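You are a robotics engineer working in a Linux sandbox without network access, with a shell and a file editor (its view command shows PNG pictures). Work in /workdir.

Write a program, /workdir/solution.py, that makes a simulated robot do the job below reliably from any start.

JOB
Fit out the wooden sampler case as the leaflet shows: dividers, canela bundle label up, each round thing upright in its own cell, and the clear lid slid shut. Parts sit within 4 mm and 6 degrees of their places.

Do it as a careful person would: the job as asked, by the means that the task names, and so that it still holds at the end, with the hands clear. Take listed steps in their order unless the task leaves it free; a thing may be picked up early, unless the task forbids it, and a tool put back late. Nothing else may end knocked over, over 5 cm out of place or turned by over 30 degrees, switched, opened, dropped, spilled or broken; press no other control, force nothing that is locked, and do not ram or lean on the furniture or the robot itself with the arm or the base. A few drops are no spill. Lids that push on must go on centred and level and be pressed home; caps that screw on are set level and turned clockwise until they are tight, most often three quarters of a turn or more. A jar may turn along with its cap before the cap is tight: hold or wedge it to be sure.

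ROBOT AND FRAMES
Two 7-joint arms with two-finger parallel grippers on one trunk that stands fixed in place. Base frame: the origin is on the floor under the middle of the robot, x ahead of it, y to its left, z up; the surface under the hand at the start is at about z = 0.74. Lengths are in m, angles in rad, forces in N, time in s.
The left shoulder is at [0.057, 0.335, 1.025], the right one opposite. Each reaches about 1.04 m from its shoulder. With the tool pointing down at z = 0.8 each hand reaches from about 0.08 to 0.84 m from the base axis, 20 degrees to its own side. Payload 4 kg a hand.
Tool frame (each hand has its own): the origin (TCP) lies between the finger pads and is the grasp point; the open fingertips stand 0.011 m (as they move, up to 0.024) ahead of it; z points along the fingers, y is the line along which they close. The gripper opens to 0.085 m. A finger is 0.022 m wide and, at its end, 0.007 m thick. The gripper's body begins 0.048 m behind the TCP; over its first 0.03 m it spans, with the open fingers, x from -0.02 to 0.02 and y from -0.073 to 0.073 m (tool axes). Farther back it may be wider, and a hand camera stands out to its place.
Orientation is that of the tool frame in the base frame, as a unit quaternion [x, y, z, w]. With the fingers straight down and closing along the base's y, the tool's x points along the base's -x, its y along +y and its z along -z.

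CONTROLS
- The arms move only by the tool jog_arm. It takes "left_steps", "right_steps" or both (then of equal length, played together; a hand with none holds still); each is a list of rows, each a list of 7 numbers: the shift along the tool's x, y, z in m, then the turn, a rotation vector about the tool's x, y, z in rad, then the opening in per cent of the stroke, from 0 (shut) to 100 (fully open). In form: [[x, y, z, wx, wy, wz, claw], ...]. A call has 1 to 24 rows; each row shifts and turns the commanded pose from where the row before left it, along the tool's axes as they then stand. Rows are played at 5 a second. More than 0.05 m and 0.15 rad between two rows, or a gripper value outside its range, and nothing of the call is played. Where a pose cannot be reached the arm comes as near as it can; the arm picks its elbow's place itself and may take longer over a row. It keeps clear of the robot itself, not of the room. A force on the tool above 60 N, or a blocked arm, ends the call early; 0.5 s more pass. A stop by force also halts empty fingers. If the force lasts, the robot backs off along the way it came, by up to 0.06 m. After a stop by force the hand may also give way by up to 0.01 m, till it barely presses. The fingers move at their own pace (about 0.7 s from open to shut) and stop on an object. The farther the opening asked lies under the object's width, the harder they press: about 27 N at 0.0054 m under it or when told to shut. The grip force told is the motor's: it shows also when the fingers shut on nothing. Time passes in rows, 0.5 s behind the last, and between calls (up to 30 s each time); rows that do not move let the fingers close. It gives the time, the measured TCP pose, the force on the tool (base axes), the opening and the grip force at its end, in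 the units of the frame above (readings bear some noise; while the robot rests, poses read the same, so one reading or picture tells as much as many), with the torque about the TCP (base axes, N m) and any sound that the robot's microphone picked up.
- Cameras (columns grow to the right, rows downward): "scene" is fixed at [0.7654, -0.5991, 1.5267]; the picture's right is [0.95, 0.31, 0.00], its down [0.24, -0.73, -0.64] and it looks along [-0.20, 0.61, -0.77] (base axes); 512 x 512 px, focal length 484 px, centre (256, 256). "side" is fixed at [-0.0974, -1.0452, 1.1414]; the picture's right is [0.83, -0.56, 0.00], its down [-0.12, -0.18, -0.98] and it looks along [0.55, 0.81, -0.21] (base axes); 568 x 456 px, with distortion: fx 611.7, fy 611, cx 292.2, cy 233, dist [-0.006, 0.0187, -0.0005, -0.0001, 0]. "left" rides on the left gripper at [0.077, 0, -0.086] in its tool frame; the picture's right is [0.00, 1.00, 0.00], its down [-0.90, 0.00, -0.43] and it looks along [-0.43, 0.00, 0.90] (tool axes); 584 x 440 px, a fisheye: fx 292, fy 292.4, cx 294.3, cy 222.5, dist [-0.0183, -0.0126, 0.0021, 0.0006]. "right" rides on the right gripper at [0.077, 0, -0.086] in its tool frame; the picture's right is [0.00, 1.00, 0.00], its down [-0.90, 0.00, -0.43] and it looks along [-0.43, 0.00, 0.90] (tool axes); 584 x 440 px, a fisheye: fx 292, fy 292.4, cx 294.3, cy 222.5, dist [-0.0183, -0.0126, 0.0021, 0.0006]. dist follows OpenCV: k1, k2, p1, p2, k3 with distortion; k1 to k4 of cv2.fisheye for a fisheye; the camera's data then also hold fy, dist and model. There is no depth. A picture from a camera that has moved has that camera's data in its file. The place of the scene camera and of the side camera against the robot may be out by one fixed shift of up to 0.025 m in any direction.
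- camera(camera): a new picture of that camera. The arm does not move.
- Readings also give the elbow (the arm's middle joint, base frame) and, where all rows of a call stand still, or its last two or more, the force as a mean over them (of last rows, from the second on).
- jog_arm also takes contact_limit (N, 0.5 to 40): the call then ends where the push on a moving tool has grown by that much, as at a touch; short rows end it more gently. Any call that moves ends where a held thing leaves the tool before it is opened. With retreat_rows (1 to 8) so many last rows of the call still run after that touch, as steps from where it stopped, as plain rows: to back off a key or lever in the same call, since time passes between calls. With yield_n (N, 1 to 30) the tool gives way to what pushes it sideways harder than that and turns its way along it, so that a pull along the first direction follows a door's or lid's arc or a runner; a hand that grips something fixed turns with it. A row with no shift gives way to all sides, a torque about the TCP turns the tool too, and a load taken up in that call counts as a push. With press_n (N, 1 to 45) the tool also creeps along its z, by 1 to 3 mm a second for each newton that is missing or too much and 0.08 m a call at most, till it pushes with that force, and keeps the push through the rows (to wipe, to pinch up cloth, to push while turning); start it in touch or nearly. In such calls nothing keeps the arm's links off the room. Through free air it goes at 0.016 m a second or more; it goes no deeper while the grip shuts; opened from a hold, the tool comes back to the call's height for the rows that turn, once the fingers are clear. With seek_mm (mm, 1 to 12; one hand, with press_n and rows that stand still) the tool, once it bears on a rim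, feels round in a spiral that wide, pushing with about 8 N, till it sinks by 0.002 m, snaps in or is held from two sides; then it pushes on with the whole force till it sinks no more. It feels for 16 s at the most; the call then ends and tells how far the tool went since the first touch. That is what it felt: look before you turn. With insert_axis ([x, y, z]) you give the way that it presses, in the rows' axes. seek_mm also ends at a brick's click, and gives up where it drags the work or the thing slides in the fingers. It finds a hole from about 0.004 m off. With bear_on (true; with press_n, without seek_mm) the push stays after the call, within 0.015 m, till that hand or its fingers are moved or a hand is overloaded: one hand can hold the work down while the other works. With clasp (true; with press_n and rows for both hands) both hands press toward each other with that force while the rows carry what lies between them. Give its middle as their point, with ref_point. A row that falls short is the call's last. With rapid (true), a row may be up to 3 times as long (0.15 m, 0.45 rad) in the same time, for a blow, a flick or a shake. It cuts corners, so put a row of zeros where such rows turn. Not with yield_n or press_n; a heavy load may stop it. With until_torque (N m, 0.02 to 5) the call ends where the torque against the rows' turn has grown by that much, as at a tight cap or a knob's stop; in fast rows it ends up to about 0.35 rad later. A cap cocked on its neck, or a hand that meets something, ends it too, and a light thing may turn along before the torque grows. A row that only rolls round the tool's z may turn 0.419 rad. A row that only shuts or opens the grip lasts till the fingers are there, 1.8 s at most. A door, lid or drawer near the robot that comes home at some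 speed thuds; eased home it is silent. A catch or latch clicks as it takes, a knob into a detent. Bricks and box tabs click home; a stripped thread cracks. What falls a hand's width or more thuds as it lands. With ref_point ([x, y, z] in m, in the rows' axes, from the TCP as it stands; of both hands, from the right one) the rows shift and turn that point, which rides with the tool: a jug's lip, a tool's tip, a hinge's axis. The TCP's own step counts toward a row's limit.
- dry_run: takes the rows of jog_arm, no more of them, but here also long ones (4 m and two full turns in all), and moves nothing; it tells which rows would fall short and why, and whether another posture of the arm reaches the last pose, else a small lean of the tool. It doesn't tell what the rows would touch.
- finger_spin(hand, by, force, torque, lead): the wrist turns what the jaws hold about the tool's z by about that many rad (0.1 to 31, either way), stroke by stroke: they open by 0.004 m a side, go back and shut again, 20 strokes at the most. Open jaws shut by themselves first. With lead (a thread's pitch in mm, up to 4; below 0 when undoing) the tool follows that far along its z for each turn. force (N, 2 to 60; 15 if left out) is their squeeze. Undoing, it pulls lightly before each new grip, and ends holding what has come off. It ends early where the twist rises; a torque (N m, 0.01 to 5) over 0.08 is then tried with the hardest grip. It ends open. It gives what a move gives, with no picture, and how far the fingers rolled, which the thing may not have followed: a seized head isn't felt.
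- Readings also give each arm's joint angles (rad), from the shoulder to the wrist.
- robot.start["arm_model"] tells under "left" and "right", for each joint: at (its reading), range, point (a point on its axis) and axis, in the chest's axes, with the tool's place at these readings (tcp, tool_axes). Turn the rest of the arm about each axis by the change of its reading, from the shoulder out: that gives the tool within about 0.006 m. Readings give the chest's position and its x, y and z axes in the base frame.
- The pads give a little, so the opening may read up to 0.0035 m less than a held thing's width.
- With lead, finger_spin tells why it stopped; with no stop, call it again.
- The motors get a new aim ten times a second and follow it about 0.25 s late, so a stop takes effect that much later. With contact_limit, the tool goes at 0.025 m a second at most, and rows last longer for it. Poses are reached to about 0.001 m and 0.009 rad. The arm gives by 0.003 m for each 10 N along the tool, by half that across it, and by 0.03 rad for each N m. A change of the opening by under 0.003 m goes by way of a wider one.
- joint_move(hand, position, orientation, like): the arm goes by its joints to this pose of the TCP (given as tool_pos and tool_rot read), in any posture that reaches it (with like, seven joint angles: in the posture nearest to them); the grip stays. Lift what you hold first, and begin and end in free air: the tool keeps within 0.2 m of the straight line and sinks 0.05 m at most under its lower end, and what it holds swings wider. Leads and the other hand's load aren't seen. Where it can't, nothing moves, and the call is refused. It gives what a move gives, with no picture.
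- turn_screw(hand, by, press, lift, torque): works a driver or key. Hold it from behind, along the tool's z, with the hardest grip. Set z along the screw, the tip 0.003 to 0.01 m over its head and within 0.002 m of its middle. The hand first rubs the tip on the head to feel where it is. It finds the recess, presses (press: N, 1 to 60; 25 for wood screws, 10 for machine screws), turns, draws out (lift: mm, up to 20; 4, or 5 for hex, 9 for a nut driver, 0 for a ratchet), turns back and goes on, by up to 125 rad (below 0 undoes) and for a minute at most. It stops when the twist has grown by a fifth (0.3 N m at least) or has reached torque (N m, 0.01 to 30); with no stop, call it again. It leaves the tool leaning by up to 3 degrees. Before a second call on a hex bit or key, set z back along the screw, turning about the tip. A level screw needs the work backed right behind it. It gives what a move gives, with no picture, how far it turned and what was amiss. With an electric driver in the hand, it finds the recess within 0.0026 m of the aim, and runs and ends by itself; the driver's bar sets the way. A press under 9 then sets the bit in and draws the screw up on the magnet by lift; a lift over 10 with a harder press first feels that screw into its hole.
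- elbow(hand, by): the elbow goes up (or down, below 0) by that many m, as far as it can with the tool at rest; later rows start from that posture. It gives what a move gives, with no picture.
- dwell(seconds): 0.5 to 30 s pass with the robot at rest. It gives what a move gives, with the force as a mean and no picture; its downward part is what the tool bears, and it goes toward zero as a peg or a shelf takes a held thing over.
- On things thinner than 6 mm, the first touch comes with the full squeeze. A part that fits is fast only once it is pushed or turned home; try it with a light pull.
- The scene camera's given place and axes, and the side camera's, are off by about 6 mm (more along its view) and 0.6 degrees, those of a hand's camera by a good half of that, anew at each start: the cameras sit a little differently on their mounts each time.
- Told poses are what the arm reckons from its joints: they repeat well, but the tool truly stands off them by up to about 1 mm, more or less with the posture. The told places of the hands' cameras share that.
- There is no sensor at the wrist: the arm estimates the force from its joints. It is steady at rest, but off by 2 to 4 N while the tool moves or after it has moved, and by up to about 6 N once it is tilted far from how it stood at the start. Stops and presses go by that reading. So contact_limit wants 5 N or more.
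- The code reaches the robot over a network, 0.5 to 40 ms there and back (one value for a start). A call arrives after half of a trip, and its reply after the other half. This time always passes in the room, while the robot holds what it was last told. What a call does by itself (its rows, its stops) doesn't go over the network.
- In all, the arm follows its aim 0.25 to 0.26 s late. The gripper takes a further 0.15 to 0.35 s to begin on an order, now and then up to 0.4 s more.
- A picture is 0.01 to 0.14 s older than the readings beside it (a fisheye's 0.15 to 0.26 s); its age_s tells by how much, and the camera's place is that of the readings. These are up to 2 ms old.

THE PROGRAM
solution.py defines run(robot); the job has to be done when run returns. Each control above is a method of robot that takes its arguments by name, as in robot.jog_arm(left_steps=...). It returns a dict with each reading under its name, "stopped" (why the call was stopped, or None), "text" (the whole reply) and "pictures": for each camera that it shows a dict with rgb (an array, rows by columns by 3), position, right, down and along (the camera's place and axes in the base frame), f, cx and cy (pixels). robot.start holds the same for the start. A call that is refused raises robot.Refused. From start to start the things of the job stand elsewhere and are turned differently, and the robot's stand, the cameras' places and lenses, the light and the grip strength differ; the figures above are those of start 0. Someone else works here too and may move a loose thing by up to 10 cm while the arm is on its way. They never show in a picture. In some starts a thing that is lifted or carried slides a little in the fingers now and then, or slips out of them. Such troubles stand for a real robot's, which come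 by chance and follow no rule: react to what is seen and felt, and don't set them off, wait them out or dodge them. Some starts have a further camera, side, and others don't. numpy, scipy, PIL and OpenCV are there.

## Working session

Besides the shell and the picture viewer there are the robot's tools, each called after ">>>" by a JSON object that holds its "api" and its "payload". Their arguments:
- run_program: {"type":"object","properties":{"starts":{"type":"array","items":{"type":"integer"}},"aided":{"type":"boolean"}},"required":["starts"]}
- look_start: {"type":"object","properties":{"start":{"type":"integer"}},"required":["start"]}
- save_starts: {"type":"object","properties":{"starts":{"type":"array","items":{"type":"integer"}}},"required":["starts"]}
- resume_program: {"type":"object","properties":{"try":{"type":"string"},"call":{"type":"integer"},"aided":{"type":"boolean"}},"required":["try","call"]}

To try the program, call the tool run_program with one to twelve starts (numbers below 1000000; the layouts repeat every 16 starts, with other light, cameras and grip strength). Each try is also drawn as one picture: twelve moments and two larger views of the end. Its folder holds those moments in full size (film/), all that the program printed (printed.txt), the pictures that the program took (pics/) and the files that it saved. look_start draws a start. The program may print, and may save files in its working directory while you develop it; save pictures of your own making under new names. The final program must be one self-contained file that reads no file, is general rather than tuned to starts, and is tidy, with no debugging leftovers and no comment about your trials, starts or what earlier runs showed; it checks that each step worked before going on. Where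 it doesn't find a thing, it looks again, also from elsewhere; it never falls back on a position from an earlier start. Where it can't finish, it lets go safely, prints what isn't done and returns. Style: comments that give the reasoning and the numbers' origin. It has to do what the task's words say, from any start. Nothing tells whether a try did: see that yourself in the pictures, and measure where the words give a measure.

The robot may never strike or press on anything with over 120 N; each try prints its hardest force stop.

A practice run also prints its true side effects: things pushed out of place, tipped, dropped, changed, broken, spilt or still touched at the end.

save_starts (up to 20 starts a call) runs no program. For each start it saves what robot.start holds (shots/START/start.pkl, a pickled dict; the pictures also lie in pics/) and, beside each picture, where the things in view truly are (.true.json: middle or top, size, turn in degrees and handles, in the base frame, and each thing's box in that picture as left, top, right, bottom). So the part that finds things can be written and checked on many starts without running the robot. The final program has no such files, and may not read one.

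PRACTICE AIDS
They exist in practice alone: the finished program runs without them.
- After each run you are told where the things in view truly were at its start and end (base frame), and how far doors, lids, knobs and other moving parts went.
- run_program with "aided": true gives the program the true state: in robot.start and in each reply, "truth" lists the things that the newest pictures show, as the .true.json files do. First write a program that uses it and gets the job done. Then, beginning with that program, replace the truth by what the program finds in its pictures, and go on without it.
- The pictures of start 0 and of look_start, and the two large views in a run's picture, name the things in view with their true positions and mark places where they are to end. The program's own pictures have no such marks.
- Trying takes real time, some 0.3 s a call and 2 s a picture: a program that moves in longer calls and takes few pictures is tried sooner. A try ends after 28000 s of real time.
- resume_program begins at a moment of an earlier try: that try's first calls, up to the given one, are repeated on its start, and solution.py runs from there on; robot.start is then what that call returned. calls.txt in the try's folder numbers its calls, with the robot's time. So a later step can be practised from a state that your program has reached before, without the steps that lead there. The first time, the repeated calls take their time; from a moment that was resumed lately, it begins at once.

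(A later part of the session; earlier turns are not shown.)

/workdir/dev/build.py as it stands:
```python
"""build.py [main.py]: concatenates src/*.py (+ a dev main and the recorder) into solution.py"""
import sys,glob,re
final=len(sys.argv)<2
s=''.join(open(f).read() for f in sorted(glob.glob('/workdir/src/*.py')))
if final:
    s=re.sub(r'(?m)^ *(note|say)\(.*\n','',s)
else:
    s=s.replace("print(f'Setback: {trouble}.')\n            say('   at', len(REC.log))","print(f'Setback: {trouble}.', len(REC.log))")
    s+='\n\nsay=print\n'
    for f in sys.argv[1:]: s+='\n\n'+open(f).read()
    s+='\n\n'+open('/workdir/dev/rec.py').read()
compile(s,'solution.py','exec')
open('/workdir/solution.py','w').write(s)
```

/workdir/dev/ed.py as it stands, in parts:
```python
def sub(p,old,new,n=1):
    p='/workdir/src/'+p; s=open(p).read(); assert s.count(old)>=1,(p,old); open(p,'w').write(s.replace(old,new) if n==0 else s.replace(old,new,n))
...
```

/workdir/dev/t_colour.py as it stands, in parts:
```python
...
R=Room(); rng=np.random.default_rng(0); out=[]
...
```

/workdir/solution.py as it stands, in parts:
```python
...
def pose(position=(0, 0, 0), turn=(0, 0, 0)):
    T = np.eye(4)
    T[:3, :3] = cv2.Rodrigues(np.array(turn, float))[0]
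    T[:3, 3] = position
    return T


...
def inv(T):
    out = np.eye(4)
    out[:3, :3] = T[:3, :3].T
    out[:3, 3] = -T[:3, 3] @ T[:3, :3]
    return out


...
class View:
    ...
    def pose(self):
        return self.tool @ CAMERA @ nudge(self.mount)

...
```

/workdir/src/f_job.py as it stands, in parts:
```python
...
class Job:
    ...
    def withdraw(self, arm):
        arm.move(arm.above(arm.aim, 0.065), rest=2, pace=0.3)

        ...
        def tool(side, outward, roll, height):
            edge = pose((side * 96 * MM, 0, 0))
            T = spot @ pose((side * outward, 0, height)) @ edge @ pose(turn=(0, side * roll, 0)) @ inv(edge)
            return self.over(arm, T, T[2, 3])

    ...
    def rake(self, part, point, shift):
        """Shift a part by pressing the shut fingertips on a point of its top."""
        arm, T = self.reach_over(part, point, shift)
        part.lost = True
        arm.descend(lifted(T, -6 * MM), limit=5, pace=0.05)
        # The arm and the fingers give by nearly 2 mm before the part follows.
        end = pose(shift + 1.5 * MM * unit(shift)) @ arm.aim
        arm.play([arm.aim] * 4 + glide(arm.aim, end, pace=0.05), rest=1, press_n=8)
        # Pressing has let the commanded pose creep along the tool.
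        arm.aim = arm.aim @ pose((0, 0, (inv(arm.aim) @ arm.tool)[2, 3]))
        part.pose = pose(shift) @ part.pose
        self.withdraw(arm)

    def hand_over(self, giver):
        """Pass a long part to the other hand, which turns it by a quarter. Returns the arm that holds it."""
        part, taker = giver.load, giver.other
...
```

```bash
cd /workdir/dev; python3 - <<'EOF'
from ed import *
sub('f_job.py','''        # Pressing has let the commanded pose creep along the tool.
        arm.aim = arm.aim @ pose((0, 0, (inv(arm.aim) @ arm.tool)[2, 3]))
        part.pose = pose(shift) @ part.pose
        self.withdraw(arm)
''','''        part.pose = pose(shift) @ part.pose
        self.withdraw(arm)
        # Pressing has let the commanded pose creep along the tool; in free air the reading tells where it is.
        arm.aim = arm.tool
''')
EOF
python3 build.py; python3 /tmp/lint.py; cat /tmp/chk.py; wc -l ../solution.py
```

```text
undefined set()
2444 lines; >120: 0 >130: 0
import sys,re,numpy as np
# reads "N: truly, at the end ..." lines from stdin
P={'plain long divider':(0,37.2,758,0),'slotted long divider':(0,-20.4,758,0),'copal resin tin':(-63.3,8.5,762,None),'mirra resin tin':(0,8.5,762,None),'rosa resin tin':(63.3,8.5,762,None),
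'champa cone tub':(-63.3,-48.5,764,None),'clay cone burner':(0,-48.5,761,None),'pino cone tub':(63.3,-48.5,764,None),'canela bar bundle':(0,58,763,90),'clear sliding lid':(0,-4,795,0)}
for line in sys.stdin:
    if 'middle' not in line: continue
    tag=line.split(':')[0]
    it=re.findall(r'([a-z ]+) middle \[([^\]]+)\], turned ([-\d.]+)',line)
    it=[(n.strip(),np.array(eval(p))*1e3,float(a)) for n,p,a in it]
    c=[x for x in it if 'case' in x[0]][0]
    a=np.radians(c[2]);R=np.array([[np.cos(a),np.sin(a)],[-np.sin(a),np.cos(a)]])
    out=[]
    for n,p,t in it:
        q=R@(p[:2]-c[1][:2])
        if n=='short divider': w=(31.6*np.sign(q[0]),-20,758,90)
        elif n in P: w=P[n]
        else: continue
        d=np.hypot(q[0]-w[0],q[1]-w[1]); dz=p[2]-w[2]
        da=0 if w[3] is None else (t-c[2]-w[3]+90)%180-90
        out.append((d,dz,da,n))
    print(tag,len(out),'max d %.1f (%s)'%(max(o[0] for o in out),max(out)[3]),'max dz %.0f'%max(abs(o[1]) for o in out),'max da %.0f'%max(abs(o[2]) for o in out), ' '.join('%.1f'%o[0] for o in out))
2443 ../solution.py
```

>>> {"api": "run_program", "payload": {"starts": [400,401,402,403,404,405,406,407]}}

```text
start 400: the program ran to its end; ended at 544 s after 309 calls; force stops 0; side effects: none; picture: runs/039_start400/film.png
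truly, at the start (base frame, m): wooden sampler case middle [0.62, 0.006, 0.768], turned 24.0 degrees; plain long divider middle [0.706, 0.334, 0.76], turned -83.0 degrees; slotted long divider middle [0.67, 0.33, 0.76], turned -83.0 degrees; short divider middle [0.634, 0.326, 0.76], turned -83.0 degrees; short divider middle [0.598, 0.321, 0.76], turned -83.0 degrees; copal resin tin middle [0.511, 0.448, 0.756], turned 83.0 degrees; mirra resin tin middle [0.421, 0.231, 0.756], turned -121.0 degrees; rosa resin tin middle [0.437, 0.092, 0.756], turned -15.0 degrees; champa cone tub middle [0.539, 0.172, 0.758], turned -95.0 degrees; clay cone burner middle [0.484, 0.339, 0.755], turned 93.0 degrees; pino cone tub middle [0.776, 0.376, 0.758], turned 115.0 degrees; canela bar bundle middle [0.761, -0.205, 0.757], turned -86.0 degrees; clear sliding lid middle [0.531, -0.276, 0.749], turned 123.0 degrees; divider holder middle [0.652, 0.328, 0.748], turned -83.0 degrees
truly, at the end (base frame, m): wooden sampler case middle [0.62, 0.007, 0.768], turned 24.0 degrees; plain long divider middle [0.605, 0.041, 0.758], turned 24.0 degrees; slotted long divider middle [0.628, -0.011, 0.758], turned 24.0 degrees; short divider middle [0.599, -0.025, 0.758], turned -65.0 degrees; short divider middle [0.657, 0.002, 0.758], turned -65.0 degrees; copal resin tin middle [0.56, -0.01, 0.762], turned -145.0 degrees; mirra resin tin middle [0.616, 0.015, 0.762], turned -133.0 degrees; rosa resin tin middle [0.674, 0.04, 0.762], turned 1.0 degrees; champa cone tub middle [0.583, -0.062, 0.764], turned 176.0 degrees; clay cone burner middle [0.64, -0.037, 0.761], turned 58.0 degrees; pino cone tub middle [0.697, -0.012, 0.764], turned 89.0 degrees; canela bar bundle middle [0.597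, 0.059, 0.763], turned -66.0 degrees; clear sliding lid middle [0.622, 0.003, 0.795], turned 24.0 degrees; rosa bar bundle middle [0.513, -0.687, 0.753], turned -90.0 degrees; pino bar bundle middle [0.513, -0.753, 0.753], turned -90.0 degrees; divider holder middle [0.652, 0.328, 0.748], turned -83.0 degrees
Setback: no hand can reach the copal tin.
The case is fitted out and shut.

start 401: the program ran to its end; ended at 506 s after 292 calls; force stops 0; side effects: none; picture: runs/039_start401/film.png
truly, at the start (base frame, m): wooden sampler case middle [0.519, 0.108, 0.768], turned -64.0 degrees; plain long divider middle [0.666, 0.402, 0.76], turned -87.0 degrees; slotted long divider middle [0.63, 0.4, 0.76], turned -87.0 degrees; short divider middle [0.594, 0.399, 0.76], turned -87.0 degrees; short divider middle [0.558, 0.397, 0.76], turned -87.0 degrees; copal resin tin middle [0.579, 0.293, 0.756], turned -24.0 degrees; mirra resin tin middle [0.523, 0.536, 0.756], turned -109.0 degrees; rosa resin tin middle [0.448, 0.518, 0.756], turned 62.0 degrees; champa cone tub middle [0.712, 0.18, 0.758], turned 152.0 degrees; clay cone burner middle [0.469, 0.353, 0.755], turned -76.0 degrees; pino cone tub middle [0.451, 0.452, 0.758], turned 173.0 degrees; canela bar bundle middle [0.68, -0.171, 0.757], turned -68.0 degrees; clear sliding lid middle [0.492, -0.161, 0.749], turned -92.0 degrees; divider holder middle [0.612, 0.399, 0.748], turned -87.0 degrees
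truly, at the end (base frame, m): wooden sampler case middle [0.522, 0.108, 0.768], turned -64.0 degrees; plain long divider middle [0.555, 0.125, 0.758], turned 116.0 degrees; slotted long divider middle [0.504, 0.099, 0.758], turned 116.0 degrees; short divider middle [0.49, 0.128, 0.758], turned -154.0 degrees; short divider middle [0.518, 0.07, 0.758], turned -154.0 degrees; copal resin tin middle [0.502, 0.169, 0.762], turned -81.0 degrees; mirra resin tin middle [0.53, 0.111, 0.762], turned -83.0 degrees; rosa resin tin middle [0.557, 0.056, 0.762], turned 80.0 degrees; champa cone tub middle [0.452, 0.143, 0.764], turned -99.0 degrees; clay cone burner middle [0.479, 0.086, 0.761], turned -83.0 degrees; pino cone tub middle [0.507, 0.031, 0.764], turned 73.0 degrees; canela bar bundle middle [0.575, 0.134, 0.763], turned 26.0 degrees; clear sliding lid middle [0.518, 0.106, 0.795], turned -64.0 degrees; rosa bar bundle middle [0.513, -0.637, 0.753], turned -90.0 degrees; pino bar bundle middle [0.513, -0.703, 0.753], turned -90.0 degrees; divider holder middle [0.611, 0.399, 0.748], turned -87.0 degrees
The case is fitted out and shut.

start 402: the program ran to its end; ended at 548 s after 313 calls; force stops 0; side effects: none; picture: runs/039_start402/film.png
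truly, at the start (base frame, m): wooden sampler case middle [0.678, 0.021, 0.768], turned -92.0 degrees; plain long divider middle [0.661, 0.25, 0.76], turned -69.0 degrees; slotted long divider middle [0.627, 0.237, 0.76], turned -69.0 degrees; short divider middle [0.594, 0.224, 0.76], turned -69.0 degrees; short divider middle [0.56, 0.211, 0.76], turned -69.0 degrees; copal resin tin middle [0.576, 0.417, 0.756], turned -32.0 degrees; mirra resin tin middle [0.469, 0.344, 0.756], turned 23.0 degrees; rosa resin tin middle [0.461, 0.031, 0.756], turned 15.0 degrees; champa cone tub middle [0.484, 0.141, 0.758], turned -29.0 degrees; clay cone burner middle [0.484, 0.253, 0.755], turned 1.0 degrees; pino cone tub middle [0.546, 0.063, 0.758], turned 75.0 degrees; canela bar bundle middle [0.762, -0.295, 0.757], turned 118.0 degrees; clear sliding lid middle [0.492, -0.206, 0.749], turned -179.0 degrees; divider holder middle [0.61, 0.23, 0.748], turned -69.0 degrees
truly, at the end (base frame, m): wooden sampler case middle [0.598, 0.018, 0.768], turned -93.0 degrees; plain long divider middle [0.635, 0.016, 0.758], turned -93.0 degrees; slotted long divider middle [0.578, 0.019, 0.758], turned -93.0 degrees; short divider middle [0.58, 0.051, 0.758], turned -3.0 degrees; short divider middle [0.576, -0.013, 0.758], turned -3.0 degrees; copal resin tin middle [0.61, 0.081, 0.762], turned -101.0 degrees; mirra resin tin middle [0.606, 0.017, 0.762], turned 23.0 degrees; rosa resin tin middle [0.604, -0.046, 0.762], turned 62.0 degrees; champa cone tub middle [0.555, 0.083, 0.764], turned -40.0 degrees; clay cone burner middle [0.549, 0.02, 0.761], turned -18.0 degrees; pino cone tub middle [0.549, -0.041, 0.764], turned -84.0 degrees; canela bar bundle middle [0.656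, 0.016, 0.763], turned 177.0 degrees; clear sliding lid middle [0.594, 0.019, 0.795], turned -93.0 degrees; rosa bar bundle middle [0.513, -0.737, 0.753], turned -90.0 degrees; divider holder middle [0.61, 0.23, 0.748], turned -69.0 degrees; pino bar bundle middle [0.513, -0.803, 0.753], turned -90.0 degrees
The case is fitted out and shut.

start 403: the program ran to its end; ended at 497 s after 288 calls; force stops 0; side effects: none; picture: runs/039_start403/film.png
truly, at the start (base frame, m): wooden sampler case middle [0.559, 0.012, 0.768], turned -94.0 degrees; plain long divider middle [0.581, 0.311, 0.76], turned -79.0 degrees; slotted long divider middle [0.546, 0.304, 0.76], turned -79.0 degrees; short divider middle [0.51, 0.297, 0.76], turned -79.0 degrees; short divider middle [0.475, 0.291, 0.76], turned -79.0 degrees; copal resin tin middle [0.357, 0.209, 0.756], turned 117.0 degrees; mirra resin tin middle [0.421, 0.119, 0.756], turned 14.0 degrees; rosa resin tin middle [0.366, 0.456, 0.756], turned 43.0 degrees; champa cone tub middle [0.472, 0.196, 0.758], turned 32.0 degrees; clay cone burner middle [0.374, 0.373, 0.755], turned 104.0 degrees; pino cone tub middle [0.396, -0.106, 0.758], turned 157.0 degrees; canela bar bundle middle [0.631, -0.226, 0.757], turned 177.0 degrees; clear sliding lid middle [0.443, -0.259, 0.749], turned -78.0 degrees; divider holder middle [0.528, 0.301, 0.748], turned -79.0 degrees; leaflet middle [0.768, 0.01, 0.873], turned -90.0 degrees
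truly, at the end (base frame, m): wooden sampler case middle [0.516, -0.032, 0.768], turned -95.0 degrees; plain long divider middle [0.553, -0.035, 0.758], turned -95.0 degrees; slotted long divider middle [0.496, -0.031, 0.758], turned -95.0 degrees; short divider middle [0.499, 0.001, 0.758], turned -5.0 degrees; short divider middle [0.493, -0.062, 0.758], turned -5.0 degrees; copal resin tin middle [0.531, 0.03, 0.762], turned 93.0 degrees; mirra resin tin middle [0.525, -0.034, 0.762], turned 70.0 degrees; rosa resin tin middle [0.52, -0.096, 0.762], turned 10.0 degrees; champa cone tub middle [0.474, 0.035, 0.764], turned 50.0 degrees; clay cone burner middle [0.467, -0.027, 0.761], turned 68.0 degrees; pino cone tub middle [0.463, -0.091, 0.764], turned 24.0 degrees; canela bar bundle middle [0.574, -0.037, 0.763], turned 175.0 degrees; clear sliding lid middle [0.512, -0.031, 0.795], turned -95.0 degrees; divider holder middle [0.528, 0.301, 0.748], turned -79.0 degrees; rosa bar bundle middle [0.413, -0.737, 0.753], turned -90.0 degrees; pino bar bundle middle [0.413, -0.803, 0.753], turned -90.0 degrees
The case is fitted out and shut.

start 404: the program ran to its end; ended at 584 s after 328 calls; force stops 0; side effects: none; picture: runs/039_start404/film.png
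truly, at the start (base frame, m): wooden sampler case middle [0.444, 0.056, 0.768], turned 179.0 degrees; plain long divider middle [0.66, 0.353, 0.76], turned -75.0 degrees; slotted long divider middle [0.625, 0.343, 0.76], turned -75.0 degrees; short divider middle [0.591, 0.334, 0.76], turned -75.0 degrees; short divider middle [0.556, 0.324, 0.76], turned -75.0 degrees; copal resin tin middle [0.429, 0.254, 0.756], turned 50.0 degrees; mirra resin tin middle [0.527, 0.188, 0.756], turned 89.0 degrees; rosa resin tin middle [0.64, 0.147, 0.756], turned -106.0 degrees; champa cone tub middle [0.664, 0.072, 0.758], turned -123.0 degrees; clay cone burner middle [0.495, 0.446, 0.755], turned 1.0 degrees; pino cone tub middle [0.391, 0.426, 0.758], turned -161.0 degrees; canela bar bundle middle [0.62, -0.131, 0.757], turned -12.0 degrees; clear sliding lid middle [0.442, -0.185, 0.749], turned 81.0 degrees; divider holder middle [0.608, 0.339, 0.748], turned -75.0 degrees; leaflet middle [0.817, 0.128, 0.873], turned -92.0 degrees
truly, at the end (base frame, m): wooden sampler case middle [0.442, 0.055, 0.768], turned 180.0 degrees; plain long divider middle [0.442, 0.018, 0.758], turned 0.0 degrees; slotted long divider middle [0.442, 0.075, 0.758], turned 0.0 degrees; short divider middle [0.474, 0.075, 0.758], turned -91.0 degrees; short divider middle [0.41, 0.076, 0.758], turned -90.0 degrees; copal resin tin middle [0.504, 0.047, 0.762], turned 33.0 degrees; mirra resin tin middle [0.441, 0.047, 0.762], turned 89.0 degrees; rosa resin tin middle [0.378, 0.047, 0.762], turned -118.0 degrees; champa cone tub middle [0.505, 0.103, 0.764], turned -78.0 degrees; clay cone burner middle [0.441, 0.105, 0.761], turned -70.0 degrees; pino cone tub middle [0.379, 0.104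, 0.764], turned 133.0 degrees; canela bar bundle middle [0.441, -0.003, 0.763], turned -91.0 degrees; clear sliding lid middle [0.442, 0.06, 0.795], turned 180.0 degrees; rosa bar bundle middle [0.463, -0.687, 0.753], turned -90.0 degrees; divider holder middle [0.608, 0.339, 0.748], turned -75.0 degrees; pino bar bundle middle [0.463, -0.753, 0.753], turned -90.0 degrees
Setback: the left short divider has slipped out.
Setback: the left arm stopped: stopped in row 1 (left hand): the held thing left the tool; the commanded pose is now the measured one.
The case is fitted out and shut.

start 405: the program ran to its end; ended at 512 s after 286 calls; force stops 0; side effects: none; picture: runs/039_start405/film.png
truly, at the start (base frame, m): wooden sampler case middle [0.56, -0.024, 0.768], turned -95.0 degrees; plain long divider middle [0.598, 0.299, 0.76], turned -84.0 degrees; slotted long divider middle [0.562, 0.295, 0.76], turned -84.0 degrees; short divider middle [0.526, 0.291, 0.76], turned -84.0 degrees; short divider middle [0.49, 0.288, 0.76], turned -84.0 degrees; copal resin tin middle [0.393, 0.234, 0.756], turned 37.0 degrees; mirra resin tin middle [0.507, 0.141, 0.756], turned -139.0 degrees; rosa resin tin middle [0.423, -0.021, 0.756], turned 84.0 degrees; champa cone tub middle [0.347, 0.018, 0.758], turned 3.0 degrees; clay cone burner middle [0.598, 0.442, 0.755], turned 121.0 degrees; pino cone tub middle [0.382, 0.108, 0.758], turned 160.0 degrees; canela bar bundle middle [0.704, -0.278, 0.757], turned 105.0 degrees; clear sliding lid middle [0.403, -0.303, 0.749], turned 41.0 degrees; divider holder middle [0.544, 0.293, 0.748], turned -84.0 degrees; leaflet middle [0.784, 0.013, 0.873], turned -90.0 degrees
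truly, at the end (base frame, m): wooden sampler case middle [0.561, -0.026, 0.768], turned -95.0 degrees; plain long divider middle [0.598, -0.029, 0.758], turned -95.0 degrees; slotted long divider middle [0.542, -0.024, 0.758], turned -95.0 degrees; short divider middle [0.545, 0.008, 0.758], turned -6.0 degrees; short divider middle [0.538, -0.056, 0.758], turned -5.0 degrees; copal resin tin middle [0.576, 0.036, 0.762], turned -7.0 degrees; mirra resin tin middle [0.57, -0.026, 0.762], turned -69.0 degrees; rosa resin tin middle [0.564, -0.09, 0.762], turned 129.0 degrees; champa cone tub middle [0.52, 0.041, 0.764], turned 93.0 degrees; clay cone burner middle [0.513, -0.021, 0.761], turned 132.0 degrees; pino cone tub middle [0.508, -0.084, 0.764], turned -168.0 degrees; canela bar bundle middle [0.62, -0.031, 0.763], turned 175.0 degrees; clear sliding lid middle [0.557, -0.026, 0.795], turned -95.0 degrees; divider holder middle [0.545, 0.293, 0.748], turned -84.0 degrees; rosa bar bundle middle [0.413, -0.737, 0.753], turned -90.0 degrees; pino bar bundle middle [0.413, -0.803, 0.753], turned -90.0 degrees
The case is fitted out and shut.

start 406: the program ran to its end; ended at 605 s after 344 calls; force stops 0; side effects: none; picture: runs/039_start406/film.png
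truly, at the start (base frame, m): wooden sampler case middle [0.72, -0.024, 0.768], turned -94.0 degrees; plain long divider middle [0.722, 0.254, 0.76], turned -92.0 degrees; slotted long divider middle [0.686, 0.255, 0.76], turned -92.0 degrees; short divider middle [0.65, 0.256, 0.76], turned -92.0 degrees; short divider middle [0.614, 0.257, 0.76], turned -92.0 degrees; copal resin tin middle [0.549, -0.036, 0.756], turned 174.0 degrees; mirra resin tin middle [0.5, 0.264, 0.756], turned 63.0 degrees; rosa resin tin middle [0.513, 0.196, 0.756], turned 1.0 degrees; champa cone tub middle [0.867, 0.286, 0.758], turned -158.0 degrees; clay cone burner middle [0.617, 0.149, 0.755], turned 77.0 degrees; pino cone tub middle [0.546, 0.037, 0.758], turned -123.0 degrees; canela bar bundle middle [0.758, -0.332, 0.757], turned -33.0 degrees; clear sliding lid middle [0.557, -0.26, 0.749], turned -169.0 degrees; divider holder middle [0.668, 0.255, 0.748], turned -92.0 degrees
truly, at the end (base frame, m): wooden sampler case middle [0.602, 0.0, 0.768], turned -95.0 degrees; plain long divider middle [0.639, -0.003, 0.758], turned -95.0 degrees; slotted long divider middle [0.582, 0.002, 0.758], turned -95.0 degrees; short divider middle [0.585, 0.033, 0.758], turned -5.0 degrees; short divider middle [0.58, -0.03, 0.758], turned -5.0 degrees; copal resin tin middle [0.617, 0.062, 0.762], turned -154.0 degrees; mirra resin tin middle [0.611, -0.001, 0.762], turned 103.0 degrees; rosa resin tin middle [0.607, -0.064, 0.762], turned -42.0 degrees; champa cone tub middle [0.56, 0.067, 0.764], turned 9.0 degrees; clay cone burner middle [0.554, 0.004, 0.761], turned 135.0 degrees; pino cone tub middle [0.55, -0.058, 0.764], turned -91.0 degrees; canela bar bundle middle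 [0.66, -0.005, 0.763], turned -4.0 degrees; clear sliding lid middle [0.598, 0.0, 0.795], turned -95.0 degrees; rosa bar bundle middle [0.563, -0.737, 0.753], turned -90.0 degrees; divider holder middle [0.668, 0.255, 0.748], turned -91.0 degrees; pino bar bundle middle [0.563, -0.803, 0.753], turned -90.0 degrees
The case is fitted out and shut.

start 407: the program ran to its end; ended at 504 s after 291 calls; force stops 0; side effects: none; picture: runs/039_start407/film.png
truly, at the start (base frame, m): wooden sampler case middle [0.545, 0.013, 0.768], turned -90.0 degrees; plain long divider middle [0.552, 0.307, 0.76], turned -84.0 degrees; slotted long divider middle [0.516, 0.303, 0.76], turned -84.0 degrees; short divider middle [0.48, 0.299, 0.76], turned -84.0 degrees; short divider middle [0.445, 0.295, 0.76], turned -84.0 degrees; copal resin tin middle [0.362, -0.132, 0.756], turned -39.0 degrees; mirra resin tin middle [0.602, 0.194, 0.756], turned 81.0 degrees; rosa resin tin middle [0.4, 0.059, 0.756], turned 62.0 degrees; champa cone tub middle [0.527, 0.163, 0.758], turned 95.0 degrees; clay cone burner middle [0.394, 0.128, 0.755], turned -72.0 degrees; pino cone tub middle [0.327, 0.186, 0.758], turned 129.0 degrees; canela bar bundle middle [0.512, -0.146, 0.757], turned -86.0 degrees; clear sliding lid middle [0.518, -0.338, 0.749], turned 178.0 degrees; divider holder middle [0.498, 0.301, 0.748], turned -84.0 degrees; leaflet middle [0.784, 0.013, 0.873], turned -90.0 degrees
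truly, at the end (base frame, m): wooden sampler case middle [0.547, 0.015, 0.768], turned -91.0 degrees; plain long divider middle [0.584, 0.014, 0.758], turned -91.0 degrees; slotted long divider middle [0.527, 0.015, 0.758], turned -91.0 degrees; short divider middle [0.527, 0.047, 0.758], turned -1.0 degrees; short divider middle [0.526, -0.017, 0.758], turned -1.0 degrees; copal resin tin middle [0.555, 0.078, 0.762], turned -16.0 degrees; mirra resin tin middle [0.555, 0.014, 0.762], turned 112.0 degrees; rosa resin tin middle [0.555, -0.048, 0.762], turned 68.0 degrees; champa cone tub middle [0.499, 0.078, 0.764], turned -17.0 degrees; clay cone burner middle [0.498, 0.016, 0.761], turned -75.0 degrees; pino cone tub middle [0.498, -0.047, 0.764], turned -164.0 degrees; canela bar bundle middle [0.605, 0.014, 0.763], turned 0.0 degrees; clear sliding lid middle [0.542, 0.015, 0.795], turned -91.0 degrees; divider holder middle [0.499, 0.301, 0.748], turned -84.0 degrees; rosa bar bundle middle [0.413, -0.737, 0.753], turned -90.0 degrees; pino bar bundle middle [0.413, -0.803, 0.753], turned -90.0 degrees
The case is fitted out and shut.
```

```bash
cat > /tmp/chk2.py <<'EOF'
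import sys,numpy as np
# line: start | case x y yaw | plain | slotted | short | short | copal | mirra | rosa | champa | burner | pino | bundle | lid  (mm; yaw only for non-round)
W=[(0,37.2,0),(0,-20.4,0),(31.6,-20,90),(31.6,-20,90),(-63.3,8.5),(0,8.5),(63.3,8.5),(-63.3,-48.5),(0,-48.5),(63.3,-48.5),(0,58,90),(0,-4,0)]
for line in sys.stdin:
    f=line.strip().split('|')
    if len(f)<14: continue
    v=[list(map(float,x.split())) for x in f[1:]]; c=v[0]; a=np.radians(c[2]); R=np.array([[np.cos(a),np.sin(a)],[-np.sin(a),np.cos(a)]])
    d=[];t=[]
    for k,(p,w) in enumerate(zip(v[1:],W)):
        q=R@(np.array(p[:2])-c[:2])
        if k in(2,3): q[0]=abs(q[0])
        d.append(np.hypot(*(q-w[:2])))
        if len(w)>2: t.append(abs((p[2]-c[2]-w[2]+90)%180-90))
    print(f[0],'max %.1f mm %.0f deg |'%(max(d),max(t)),' '.join('%.1f'%x for x in d))
EOF
python3 /tmp/chk2.py <<'EOF'
400|620 7 24|605 41 24|628 -11 24|599 -25 -65|657 2 -65|560 -10|616 15|674 40|583 -62|640 -37|697 -12|597 59 -66|622 3 24
401|522 108 -64|555 125 116|504 99 116|490 128 -154|518 70 -154|502 169|530 111|557 56|452 143|479 86|507 31|575 134 26|518 106 -64
402|598 18 -93|635 16 -93|578 19 -93|580 51 -3|576 -13 -3|610 81|606 17|604 -46|555 83|549 20|549 -41|656 16 177|594 19 -93
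403|516 -32 -95|553 -35 -95|496 -31 -95|499 1 -5|493 -62 -5|531 30|525 -34|520 -96|474 35|467 -27|463 -91|574 -37 175|512 -31 -95
404|442 55 180|442 18 0|442 75 0|474 75 -91|410 76 -90|504 47|441 47|378 47|505 103|441 105|379 104|441 -3 -91|442 60 180
405|561 -26 -95|598 -29 -95|542 -24 -95|545 8 -6|538 -56 -5|576 36|570 -26|564 -90|520 41|513 -21|508 -84|620 -31 175|557 -26 -95
406|602 0 -95|639 -3 -95|582 2 -95|585 33 -5|580 -30 -5|617 62|611 -1|607 -64|560 67|554 4|550 -58|660 -5 -4|598 0 -95
407|547 15 -91|584 14 -91|527 15 -91|527 47 -1|526 -17 -1|555 78|555 14|555 -48|499 78|498 16|498 -47|605 14 0|542 15 -91
EOF
```

```text
400 max 1.6 mm 1 deg | 0.1 0.7 0.9 0.4 1.6 0.6 0.6 1.5 0.4 0.7 1.1 0.5
401 max 1.5 mm 0 deg | 0.8 0.3 0.4 0.8 0.4 0.8 1.2 1.5 0.9 1.4 1.0 0.5
402 max 3.2 mm 0 deg | 0.2 0.4 0.5 0.6 0.3 0.7 0.9 2.2 0.8 3.2 1.0 0.8
403 max 1.4 mm 0 deg | 0.2 0.8 0.3 0.4 1.1 1.4 1.1 0.8 1.0 0.8 0.2 0.7
404 max 1.8 mm 1 deg | 0.2 0.4 0.4 1.1 1.4 1.1 0.9 0.6 1.8 0.6 1.0 1.0
405 max 1.8 mm 1 deg | 0.2 1.3 1.4 0.4 1.1 0.9 0.2 1.8 0.8 1.2 1.2 0.3
406 max 2.1 mm 1 deg | 0.2 0.4 0.3 0.7 1.1 0.6 2.1 0.8 0.4 2.0 0.2 0.3
407 max 1.6 mm 1 deg | 0.4 0.5 0.6 0.9 1.6 1.0 0.7 1.3 0.5 0.7 0.0 1.0
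```

>>> {"api": "run_program", "payload": {"starts": [408,409,410,411,412,413,414,415]}}

```text
start 408: the program ran to its end; ended at 499 s after 285 calls; force stops 0; side effects: none; picture: runs/040_start408/film.png
truly, at the start (base frame, m): wooden sampler case middle [0.661, 0.054, 0.768], turned -14.0 degrees; plain long divider middle [0.731, 0.345, 0.76], turned -84.0 degrees; slotted long divider middle [0.695, 0.342, 0.76], turned -84.0 degrees; short divider middle [0.659, 0.338, 0.76], turned -84.0 degrees; short divider middle [0.623, 0.334, 0.76], turned -84.0 degrees; copal resin tin middle [0.532, 0.3, 0.756], turned 63.0 degrees; mirra resin tin middle [0.493, 0.196, 0.756], turned 141.0 degrees; rosa resin tin middle [0.636, 0.5, 0.756], turned 150.0 degrees; champa cone tub middle [0.471, 0.077, 0.758], turned 88.0 degrees; clay cone burner middle [0.563, 0.23, 0.755], turned 118.0 degrees; pino cone tub middle [0.739, 0.198, 0.758], turned 0.0 degrees; canela bar bundle middle [0.796, -0.246, 0.757], turned -177.0 degrees; clear sliding lid middle [0.596, -0.229, 0.749], turned 131.0 degrees; divider holder middle [0.677, 0.34, 0.748], turned -84.0 degrees
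truly, at the end (base frame, m): wooden sampler case middle [0.597, 0.025, 0.768], turned -13.0 degrees; plain long divider middle [0.606, 0.061, 0.758], turned -13.0 degrees; slotted long divider middle [0.593, 0.006, 0.758], turned -13.0 degrees; short divider middle [0.562, 0.013, 0.758], turned -104.0 degrees; short divider middle [0.623, -0.002, 0.758], turned -103.0 degrees; copal resin tin middle [0.538, 0.048, 0.762], turned 51.0 degrees; mirra resin tin middle [0.6, 0.034, 0.762], turned 128.0 degrees; rosa resin tin middle [0.661, 0.019, 0.762], turned 70.0 degrees; champa cone tub middle [0.526, -0.006, 0.764], turned -39.0 degrees; clay cone burner middle [0.586, -0.02, 0.761], turned 62.0 degrees; pino cone tub middle [0.648, -0.034, 0.764], turned -51.0 degrees; canela bar bundle middle [0.612, 0.082, 0.763], turned 77.0 degrees; clear sliding lid middle [0.597, 0.021, 0.795], turned -13.0 degrees; rosa bar bundle middle [0.563, -0.687, 0.753], turned -90.0 degrees; pino bar bundle middle [0.563, -0.753, 0.753], turned -90.0 degrees; divider holder middle [0.677, 0.34, 0.748], turned -84.0 degrees
The case is fitted out and shut.

start 409: the program ran to its end; ended at 618 s after 348 calls; force stops 0; side effects: none; picture: runs/040_start409/film.png
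truly, at the start (base frame, m): wooden sampler case middle [0.593, 0.043, 0.768], turned -100.0 degrees; plain long divider middle [0.666, 0.302, 0.76], turned -102.0 degrees; slotted long divider middle [0.631, 0.309, 0.76], turned -102.0 degrees; short divider middle [0.596, 0.317, 0.76], turned -102.0 degrees; short divider middle [0.56, 0.324, 0.76], turned -102.0 degrees; copal resin tin middle [0.517, 0.485, 0.756], turned -166.0 degrees; mirra resin tin middle [0.479, 0.218, 0.756], turned -107.0 degrees; rosa resin tin middle [0.436, 0.126, 0.756], turned -94.0 degrees; champa cone tub middle [0.462, 0.358, 0.758], turned -8.0 degrees; clay cone burner middle [0.609, 0.444, 0.755], turned 77.0 degrees; pino cone tub middle [0.415, 0.013, 0.758], turned 172.0 degrees; canela bar bundle middle [0.677, -0.314, 0.757], turned 67.0 degrees; clear sliding lid middle [0.475, -0.217, 0.749], turned -99.0 degrees; divider holder middle [0.613, 0.313, 0.748], turned -102.0 degrees; leaflet middle [0.816, 0.04, 0.873], turned -89.0 degrees
truly, at the end (base frame, m): wooden sampler case middle [0.589, 0.037, 0.768], turned -100.0 degrees; plain long divider middle [0.625, 0.031, 0.758], turned 80.0 degrees; slotted long divider middle [0.569, 0.04, 0.758], turned 80.0 degrees; short divider middle [0.574, 0.071, 0.758], turned 170.0 degrees; short divider middle [0.564, 0.009, 0.758], turned 171.0 degrees; copal resin tin middle [0.608, 0.098, 0.762], turned -179.0 degrees; mirra resin tin middle [0.597, 0.035, 0.762], turned -125.0 degrees; rosa resin tin middle [0.587, -0.027, 0.762], turned -125.0 degrees; champa cone tub middle [0.552, 0.108, 0.764], turned -44.0 degrees; clay cone burner middle [0.54, 0.046, 0.761], turned 30.0 degrees; pino cone tub middle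 [0.53, -0.016, 0.764], turned -129.0 degrees; canela bar bundle middle [0.647, 0.027, 0.763], turned 171.0 degrees; clear sliding lid middle [0.584, 0.037, 0.795], turned -100.0 degrees; rosa bar bundle middle [0.463, -0.687, 0.753], turned -90.0 degrees; pino bar bundle middle [0.463, -0.753, 0.753], turned -90.0 degrees; divider holder middle [0.613, 0.313, 0.748], turned -101.0 degrees
Setback: the copal tin has slipped out.
Setback: the lid has slipped out.
The case is fitted out and shut.

start 410: the program ran to its end; ended at 542 s after 304 calls; force stops 0; side effects: none; picture: runs/040_start410/film.png
truly, at the start (base frame, m): wooden sampler case middle [0.635, 0.075, 0.768], turned -178.0 degrees; plain long divider middle [0.732, 0.348, 0.76], turned -91.0 degrees; slotted long divider middle [0.696, 0.348, 0.76], turned -91.0 degrees; short divider middle [0.66, 0.349, 0.76], turned -91.0 degrees; short divider middle [0.624, 0.35, 0.76], turned -91.0 degrees; copal resin tin middle [0.474, 0.229, 0.756], turned -40.0 degrees; mirra resin tin middle [0.593, 0.219, 0.756], turned 106.0 degrees; rosa resin tin middle [0.442, 0.401, 0.756], turned -142.0 degrees; champa cone tub middle [0.722, 0.515, 0.758], turned 128.0 degrees; clay cone burner middle [0.474, 0.564, 0.755], turned 56.0 degrees; pino cone tub middle [0.552, 0.466, 0.758], turned -88.0 degrees; canela bar bundle middle [0.694, -0.153, 0.757], turned -18.0 degrees; clear sliding lid middle [0.504, -0.156, 0.749], turned -92.0 degrees; divider holder middle [0.678, 0.349, 0.748], turned -91.0 degrees
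truly, at the end (base frame, m): wooden sampler case middle [0.636, 0.075, 0.768], turned -178.0 degrees; plain long divider middle [0.638, 0.039, 0.758], turned -178.0 degrees; slotted long divider middle [0.636, 0.095, 0.758], turned -178.0 degrees; short divider middle [0.667, 0.097, 0.758], turned 92.0 degrees; short divider middle [0.604, 0.094, 0.758], turned 93.0 degrees; copal resin tin middle [0.701, 0.067, 0.762], turned -54.0 degrees; mirra resin tin middle [0.636, 0.068, 0.762], turned 147.0 degrees; rosa resin tin middle [0.573, 0.064, 0.762], turned 171.0 degrees; champa cone tub middle [0.697, 0.126, 0.764], turned 167.0 degrees; clay cone burner middle [0.635, 0.123, 0.761], turned 31.0 degrees; pino cone tub middle [0.572, 0.119, 0.764], turned -151.0 degrees; canela bar bundle middle [0.641, 0.02, 0.763], turned -87.0 degrees; clear sliding lid middle [0.636, 0.08, 0.795], turned -178.0 degrees; rosa bar bundle middle [0.513, -0.637, 0.753], turned -90.0 degrees; pino bar bundle middle [0.513, -0.703, 0.753], turned -90.0 degrees; copal bar bundle middle [0.513, -0.769, 0.753], turned -90.0 degrees
Setback: the champa tub has slipped out.
The case is fitted out and shut.

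start 411: the program ran to its end; ended at 517 s after 306 calls; force stops 0; side effects: none; picture: runs/040_start411/film.png
truly, at the start (base frame, m): wooden sampler case middle [0.661, 0.042, 0.768], turned -180.0 degrees; plain long divider middle [0.721, 0.266, 0.76], turned -104.0 degrees; slotted long divider middle [0.686, 0.275, 0.76], turned -104.0 degrees; short divider middle [0.651, 0.284, 0.76], turned -104.0 degrees; short divider middle [0.616, 0.293, 0.76], turned -104.0 degrees; copal resin tin middle [0.451, 0.424, 0.756], turned 127.0 degrees; mirra resin tin middle [0.424, 0.262, 0.756], turned -127.0 degrees; rosa resin tin middle [0.568, 0.469, 0.756], turned 96.0 degrees; champa cone tub middle [0.467, -0.003, 0.758], turned 85.0 degrees; clay cone burner middle [0.423, 0.34, 0.755], turned 8.0 degrees; pino cone tub middle [0.536, 0.198, 0.758], turned -76.0 degrees; canela bar bundle middle [0.7, -0.32, 0.757], turned 157.0 degrees; clear sliding lid middle [0.492, -0.227, 0.749], turned 88.0 degrees; divider holder middle [0.669, 0.279, 0.748], turned -104.0 degrees
truly, at the end (base frame, m): wooden sampler case middle [0.659, 0.043, 0.768], turned 180.0 degrees; plain long divider middle [0.659, 0.006, 0.758], turned 179.0 degrees; slotted long divider middle [0.66, 0.063, 0.758], turned 180.0 degrees; short divider middle [0.691, 0.062, 0.758], turned 90.0 degrees; short divider middle [0.628, 0.063, 0.758], turned 90.0 degrees; copal resin tin middle [0.723, 0.034, 0.762], turned 86.0 degrees; mirra resin tin middle [0.659, 0.034, 0.762], turned -111.0 degrees; rosa resin tin middle [0.595, 0.034, 0.762], turned 69.0 degrees; champa cone tub middle [0.723, 0.09, 0.764], turned 93.0 degrees; clay cone burner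 middle [0.66, 0.092, 0.761], turned -52.0 degrees; pino cone tub middle [0.597, 0.091, 0.764], turned -83.0 degrees; canela bar bundle middle [0.659, -0.015, 0.763], turned 90.0 degrees; clear sliding lid middle [0.659, 0.047, 0.795], turned 180.0 degrees; rosa bar bundle middle [0.513, -0.737, 0.753], turned -90.0 degrees; pino bar bundle middle [0.513, -0.803, 0.753], turned -90.0 degrees; divider holder middle [0.669, 0.279, 0.748], turned -104.0 degrees
The case is fitted out and shut.

start 412: the program ran to its end; ended at 577 s after 329 calls; force stops 0; side effects: none; picture: runs/040_start412/film.png
truly, at the start (base frame, m): wooden sampler case middle [0.613, -0.013, 0.768], turned 93.0 degrees; plain long divider middle [0.643, 0.303, 0.76], turned -89.0 degrees; slotted long divider middle [0.607, 0.303, 0.76], turned -89.0 degrees; short divider middle [0.571, 0.302, 0.76], turned -89.0 degrees; short divider middle [0.535, 0.302, 0.76], turned -89.0 degrees; copal resin tin middle [0.435, 0.315, 0.756], turned -47.0 degrees; mirra resin tin middle [0.523, 0.405, 0.756], turned 116.0 degrees; rosa resin tin middle [0.423, -0.007, 0.756], turned -33.0 degrees; champa cone tub middle [0.606, 0.158, 0.758], turned -71.0 degrees; clay cone burner middle [0.499, 0.188, 0.755], turned 15.0 degrees; pino cone tub middle [0.357, 0.107, 0.758], turned -45.0 degrees; canela bar bundle middle [0.654, -0.304, 0.757], turned -17.0 degrees; clear sliding lid middle [0.481, -0.32, 0.749], turned -70.0 degrees; divider holder middle [0.589, 0.303, 0.748], turned -89.0 degrees; leaflet middle [0.834, 0.013, 0.873], turned -90.0 degrees
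truly, at the end (base frame, m): wooden sampler case middle [0.579, -0.016, 0.768], turned 4.0 degrees; plain long divider middle [0.577, 0.022, 0.758], turned -176.0 degrees; slotted long divider middle [0.58, -0.036, 0.758], turned -176.0 degrees; short divider middle [0.549, -0.038, 0.758], turned -86.0 degrees; short divider middle [0.612, -0.033, 0.758], turned -85.0 degrees; copal resin tin middle [0.516, -0.011, 0.762], turned -79.0 degrees; mirra resin tin middle [0.578, -0.007, 0.762], turned 37.0 degrees; rosa resin tin middle [0.642, -0.003, 0.762], turned -12.0 degrees; champa cone tub middle [0.52, -0.067, 0.764], turned 179.0 degrees; clay cone burner middle [0.582, -0.063, 0.761], turned -26.0 degrees; pino cone tub middle [0.646, -0.058, 0.764], turned -4.0 degrees; canela bar bundle middle [0.575, 0.043, 0.763], turned -86.0 degrees; clear sliding lid middle [0.579, -0.02, 0.795], turned 4.0 degrees; rosa bar bundle middle [0.463, -0.737, 0.753], turned -90.0 degrees; divider holder middle [0.589, 0.303, 0.748], turned -89.0 degrees; pino bar bundle middle [0.463, -0.803, 0.753], turned -90.0 degrees
The case is fitted out and shut.

start 413: the program ran to its end; ended at 594 s after 321 calls; force stops 0; side effects: none; picture: runs/040_start413/film.png
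truly, at the start (base frame, m): wooden sampler case middle [0.651, 0.054, 0.768], turned -89.0 degrees; plain long divider middle [0.803, 0.288, 0.76], turned -112.0 degrees; slotted long divider middle [0.77, 0.301, 0.76], turned -112.0 degrees; short divider middle [0.736, 0.315, 0.76], turned -112.0 degrees; short divider middle [0.703, 0.328, 0.76], turned -112.0 degrees; copal resin tin middle [0.499, 0.48, 0.756], turned 139.0 degrees; mirra resin tin middle [0.575, 0.234, 0.756], turned 140.0 degrees; rosa resin tin middle [0.434, -0.007, 0.756], turned 87.0 degrees; champa cone tub middle [0.431, 0.114, 0.758], turned -20.0 degrees; clay cone burner middle [0.569, 0.365, 0.755], turned -5.0 degrees; pino cone tub middle [0.468, 0.052, 0.758], turned 83.0 degrees; canela bar bundle middle [0.675, -0.317, 0.757], turned 10.0 degrees; clear sliding lid middle [0.48, -0.174, 0.749], turned -7.0 degrees; divider holder middle [0.753, 0.308, 0.748], turned -112.0 degrees
truly, at the end (base frame, m): wooden sampler case middle [0.592, 0.027, 0.768], turned -90.0 degrees; plain long divider middle [0.629, 0.028, 0.758], turned 90.0 degrees; slotted long divider middle [0.572, 0.027, 0.758], turned 90.0 degrees; short divider middle [0.572, 0.059, 0.758], turned -180.0 degrees; short divider middle [0.572, -0.004, 0.758], turned -179.0 degrees; copal resin tin middle [0.6, 0.092, 0.762], turned 82.0 degrees; mirra resin tin middle [0.6, 0.028, 0.762], turned 123.0 degrees; rosa resin tin middle [0.601, -0.036, 0.762], turned 98.0 degrees; champa cone tub middle [0.545, 0.088, 0.764], turned -28.0 degrees; clay cone burner middle [0.544, 0.027, 0.761], turned -36.0 degrees; pino cone tub middle [0.546, -0.036, 0.764], turned -60.0 degrees; canela bar bundle middle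 [0.649, 0.028, 0.763], turned -180.0 degrees; clear sliding lid middle [0.588, 0.027, 0.795], turned -90.0 degrees; rosa bar bundle middle [0.513, -0.687, 0.753], turned -90.0 degrees; pino bar bundle middle [0.513, -0.753, 0.753], turned -90.0 degrees; copal bar bundle middle [0.513, -0.819, 0.753], turned -90.0 degrees
Setback: the copal tin has slipped out.
Setback: the left arm stopped: stopped in row 1 (left hand): the held thing left the tool; the commanded pose is now the measured one.
The case is fitted out and shut.

start 414: the program ran to its end; ended at 508 s after 292 calls; force stops 0; side effects: none; picture: runs/040_start414/film.png
truly, at the start (base frame, m): wooden sampler case middle [0.564, 0.063, 0.768], turned -179.0 degrees; plain long divider middle [0.631, 0.255, 0.76], turned -111.0 degrees; slotted long divider middle [0.597, 0.268, 0.76], turned -111.0 degrees; short divider middle [0.564, 0.281, 0.76], turned -111.0 degrees; short divider middle [0.53, 0.293, 0.76], turned -111.0 degrees; copal resin tin middle [0.454, 0.208, 0.756], turned -129.0 degrees; mirra resin tin middle [0.415, 0.078, 0.756], turned 79.0 degrees; rosa resin tin middle [0.426, 0.296, 0.756], turned -50.0 degrees; champa cone tub middle [0.336, 0.357, 0.758], turned -167.0 degrees; clay cone burner middle [0.355, 0.12, 0.755], turned -179.0 degrees; pino cone tub middle [0.494, -0.079, 0.758], turned -130.0 degrees; canela bar bundle middle [0.585, -0.232, 0.757], turned 173.0 degrees; clear sliding lid middle [0.405, -0.236, 0.749], turned 179.0 degrees; divider holder middle [0.58, 0.274, 0.748], turned -111.0 degrees; leaflet middle [0.784, 0.013, 0.873], turned -90.0 degrees
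truly, at the end (base frame, m): wooden sampler case middle [0.563, 0.062, 0.768], turned -179.0 degrees; plain long divider middle [0.563, 0.024, 0.758], turned -179.0 degrees; slotted long divider middle [0.563, 0.081, 0.758], turned -179.0 degrees; short divider middle [0.594, 0.082, 0.758], turned 90.0 degrees; short divider middle [0.531, 0.081, 0.758], turned 91.0 degrees; copal resin tin middle [0.627, 0.054, 0.762], turned -96.0 degrees; mirra resin tin middle [0.563, 0.053, 0.762], turned 18.0 degrees; rosa resin tin middle [0.499, 0.052, 0.762], turned -83.0 degrees; champa cone tub middle [0.626, 0.111, 0.764], turned 64.0 degrees; clay cone burner middle [0.562, 0.11, 0.761], turned 152.0 degrees; pino cone tub middle [0.501, 0.108, 0.764], turned -61.0 degrees; canela bar bundle middle [0.564, 0.004, 0.763], turned 91.0 degrees; clear sliding lid middle [0.563, 0.066, 0.795], turned -179.0 degrees; rosa bar bundle middle [0.413, -0.737, 0.753], turned -90.0 degrees; divider holder middle [0.58, 0.274, 0.748], turned -111.0 degrees; pino bar bundle middle [0.413, -0.803, 0.753], turned -90.0 degrees
The case is fitted out and shut.

start 415: the program ran to its end; ended at 750 s after 419 calls; force stops 0; side effects: none; picture: runs/040_start415/film.png
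truly, at the start (base frame, m): wooden sampler case middle [0.658, 0.079, 0.768], turned 74.0 degrees; plain long divider middle [0.711, 0.305, 0.76], turned -105.0 degrees; slotted long divider middle [0.677, 0.315, 0.76], turned -105.0 degrees; short divider middle [0.642, 0.324, 0.76], turned -105.0 degrees; short divider middle [0.607, 0.334, 0.76], turned -105.0 degrees; copal resin tin middle [0.448, -0.039, 0.756], turned -128.0 degrees; mirra resin tin middle [0.536, 0.41, 0.756], turned -56.0 degrees; rosa resin tin middle [0.501, 0.331, 0.756], turned -175.0 degrees; champa cone tub middle [0.514, 0.233, 0.758], turned -2.0 degrees; clay cone burner middle [0.461, 0.483, 0.755], turned -99.0 degrees; pino cone tub middle [0.508, 0.072, 0.758], turned 100.0 degrees; canela bar bundle middle [0.708, -0.155, 0.757], turned 178.0 degrees; clear sliding lid middle [0.523, -0.27, 0.749], turned -37.0 degrees; divider holder middle [0.659, 0.319, 0.748], turned -105.0 degrees
truly, at the end (base frame, m): wooden sampler case middle [0.54, 0.072, 0.768], turned 46.0 degrees; plain long divider middle [0.513, 0.098, 0.758], turned 46.0 degrees; slotted long divider middle [0.554, 0.059, 0.758], turned 46.0 degrees; short divider middle [0.532, 0.036, 0.758], turned 136.0 degrees; short divider middle [0.576, 0.081, 0.758], turned 136.0 degrees; copal resin tin middle [0.489, 0.032, 0.762], turned -167.0 degrees; mirra resin tin middle [0.534, 0.078, 0.762], turned -100.0 degrees; rosa resin tin middle [0.58, 0.124, 0.762], turned -162.0 degrees; champa cone tub middle [0.53, -0.006, 0.764], turned -111.0 degrees; clay cone burner middle [0.574, 0.04, 0.761], turned -150.0 degrees; pino cone tub middle [0.617, 0.085, 0.764], turned 57.0 degrees; canela bar bundle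 middle [0.498, 0.114, 0.763], turned 136.0 degrees; clear sliding lid middle [0.543, 0.07, 0.795], turned 46.0 degrees; rosa bar bundle middle [0.513, -0.687, 0.753], turned -90.0 degrees; pino bar bundle middle [0.513, -0.753, 0.753], turned -90.0 degrees; divider holder middle [0.659, 0.319, 0.748], turned -105.0 degrees
Setback: the copal tin has slipped out.
Setback: the clay burner has slipped out.
The case is fitted out and shut.
```

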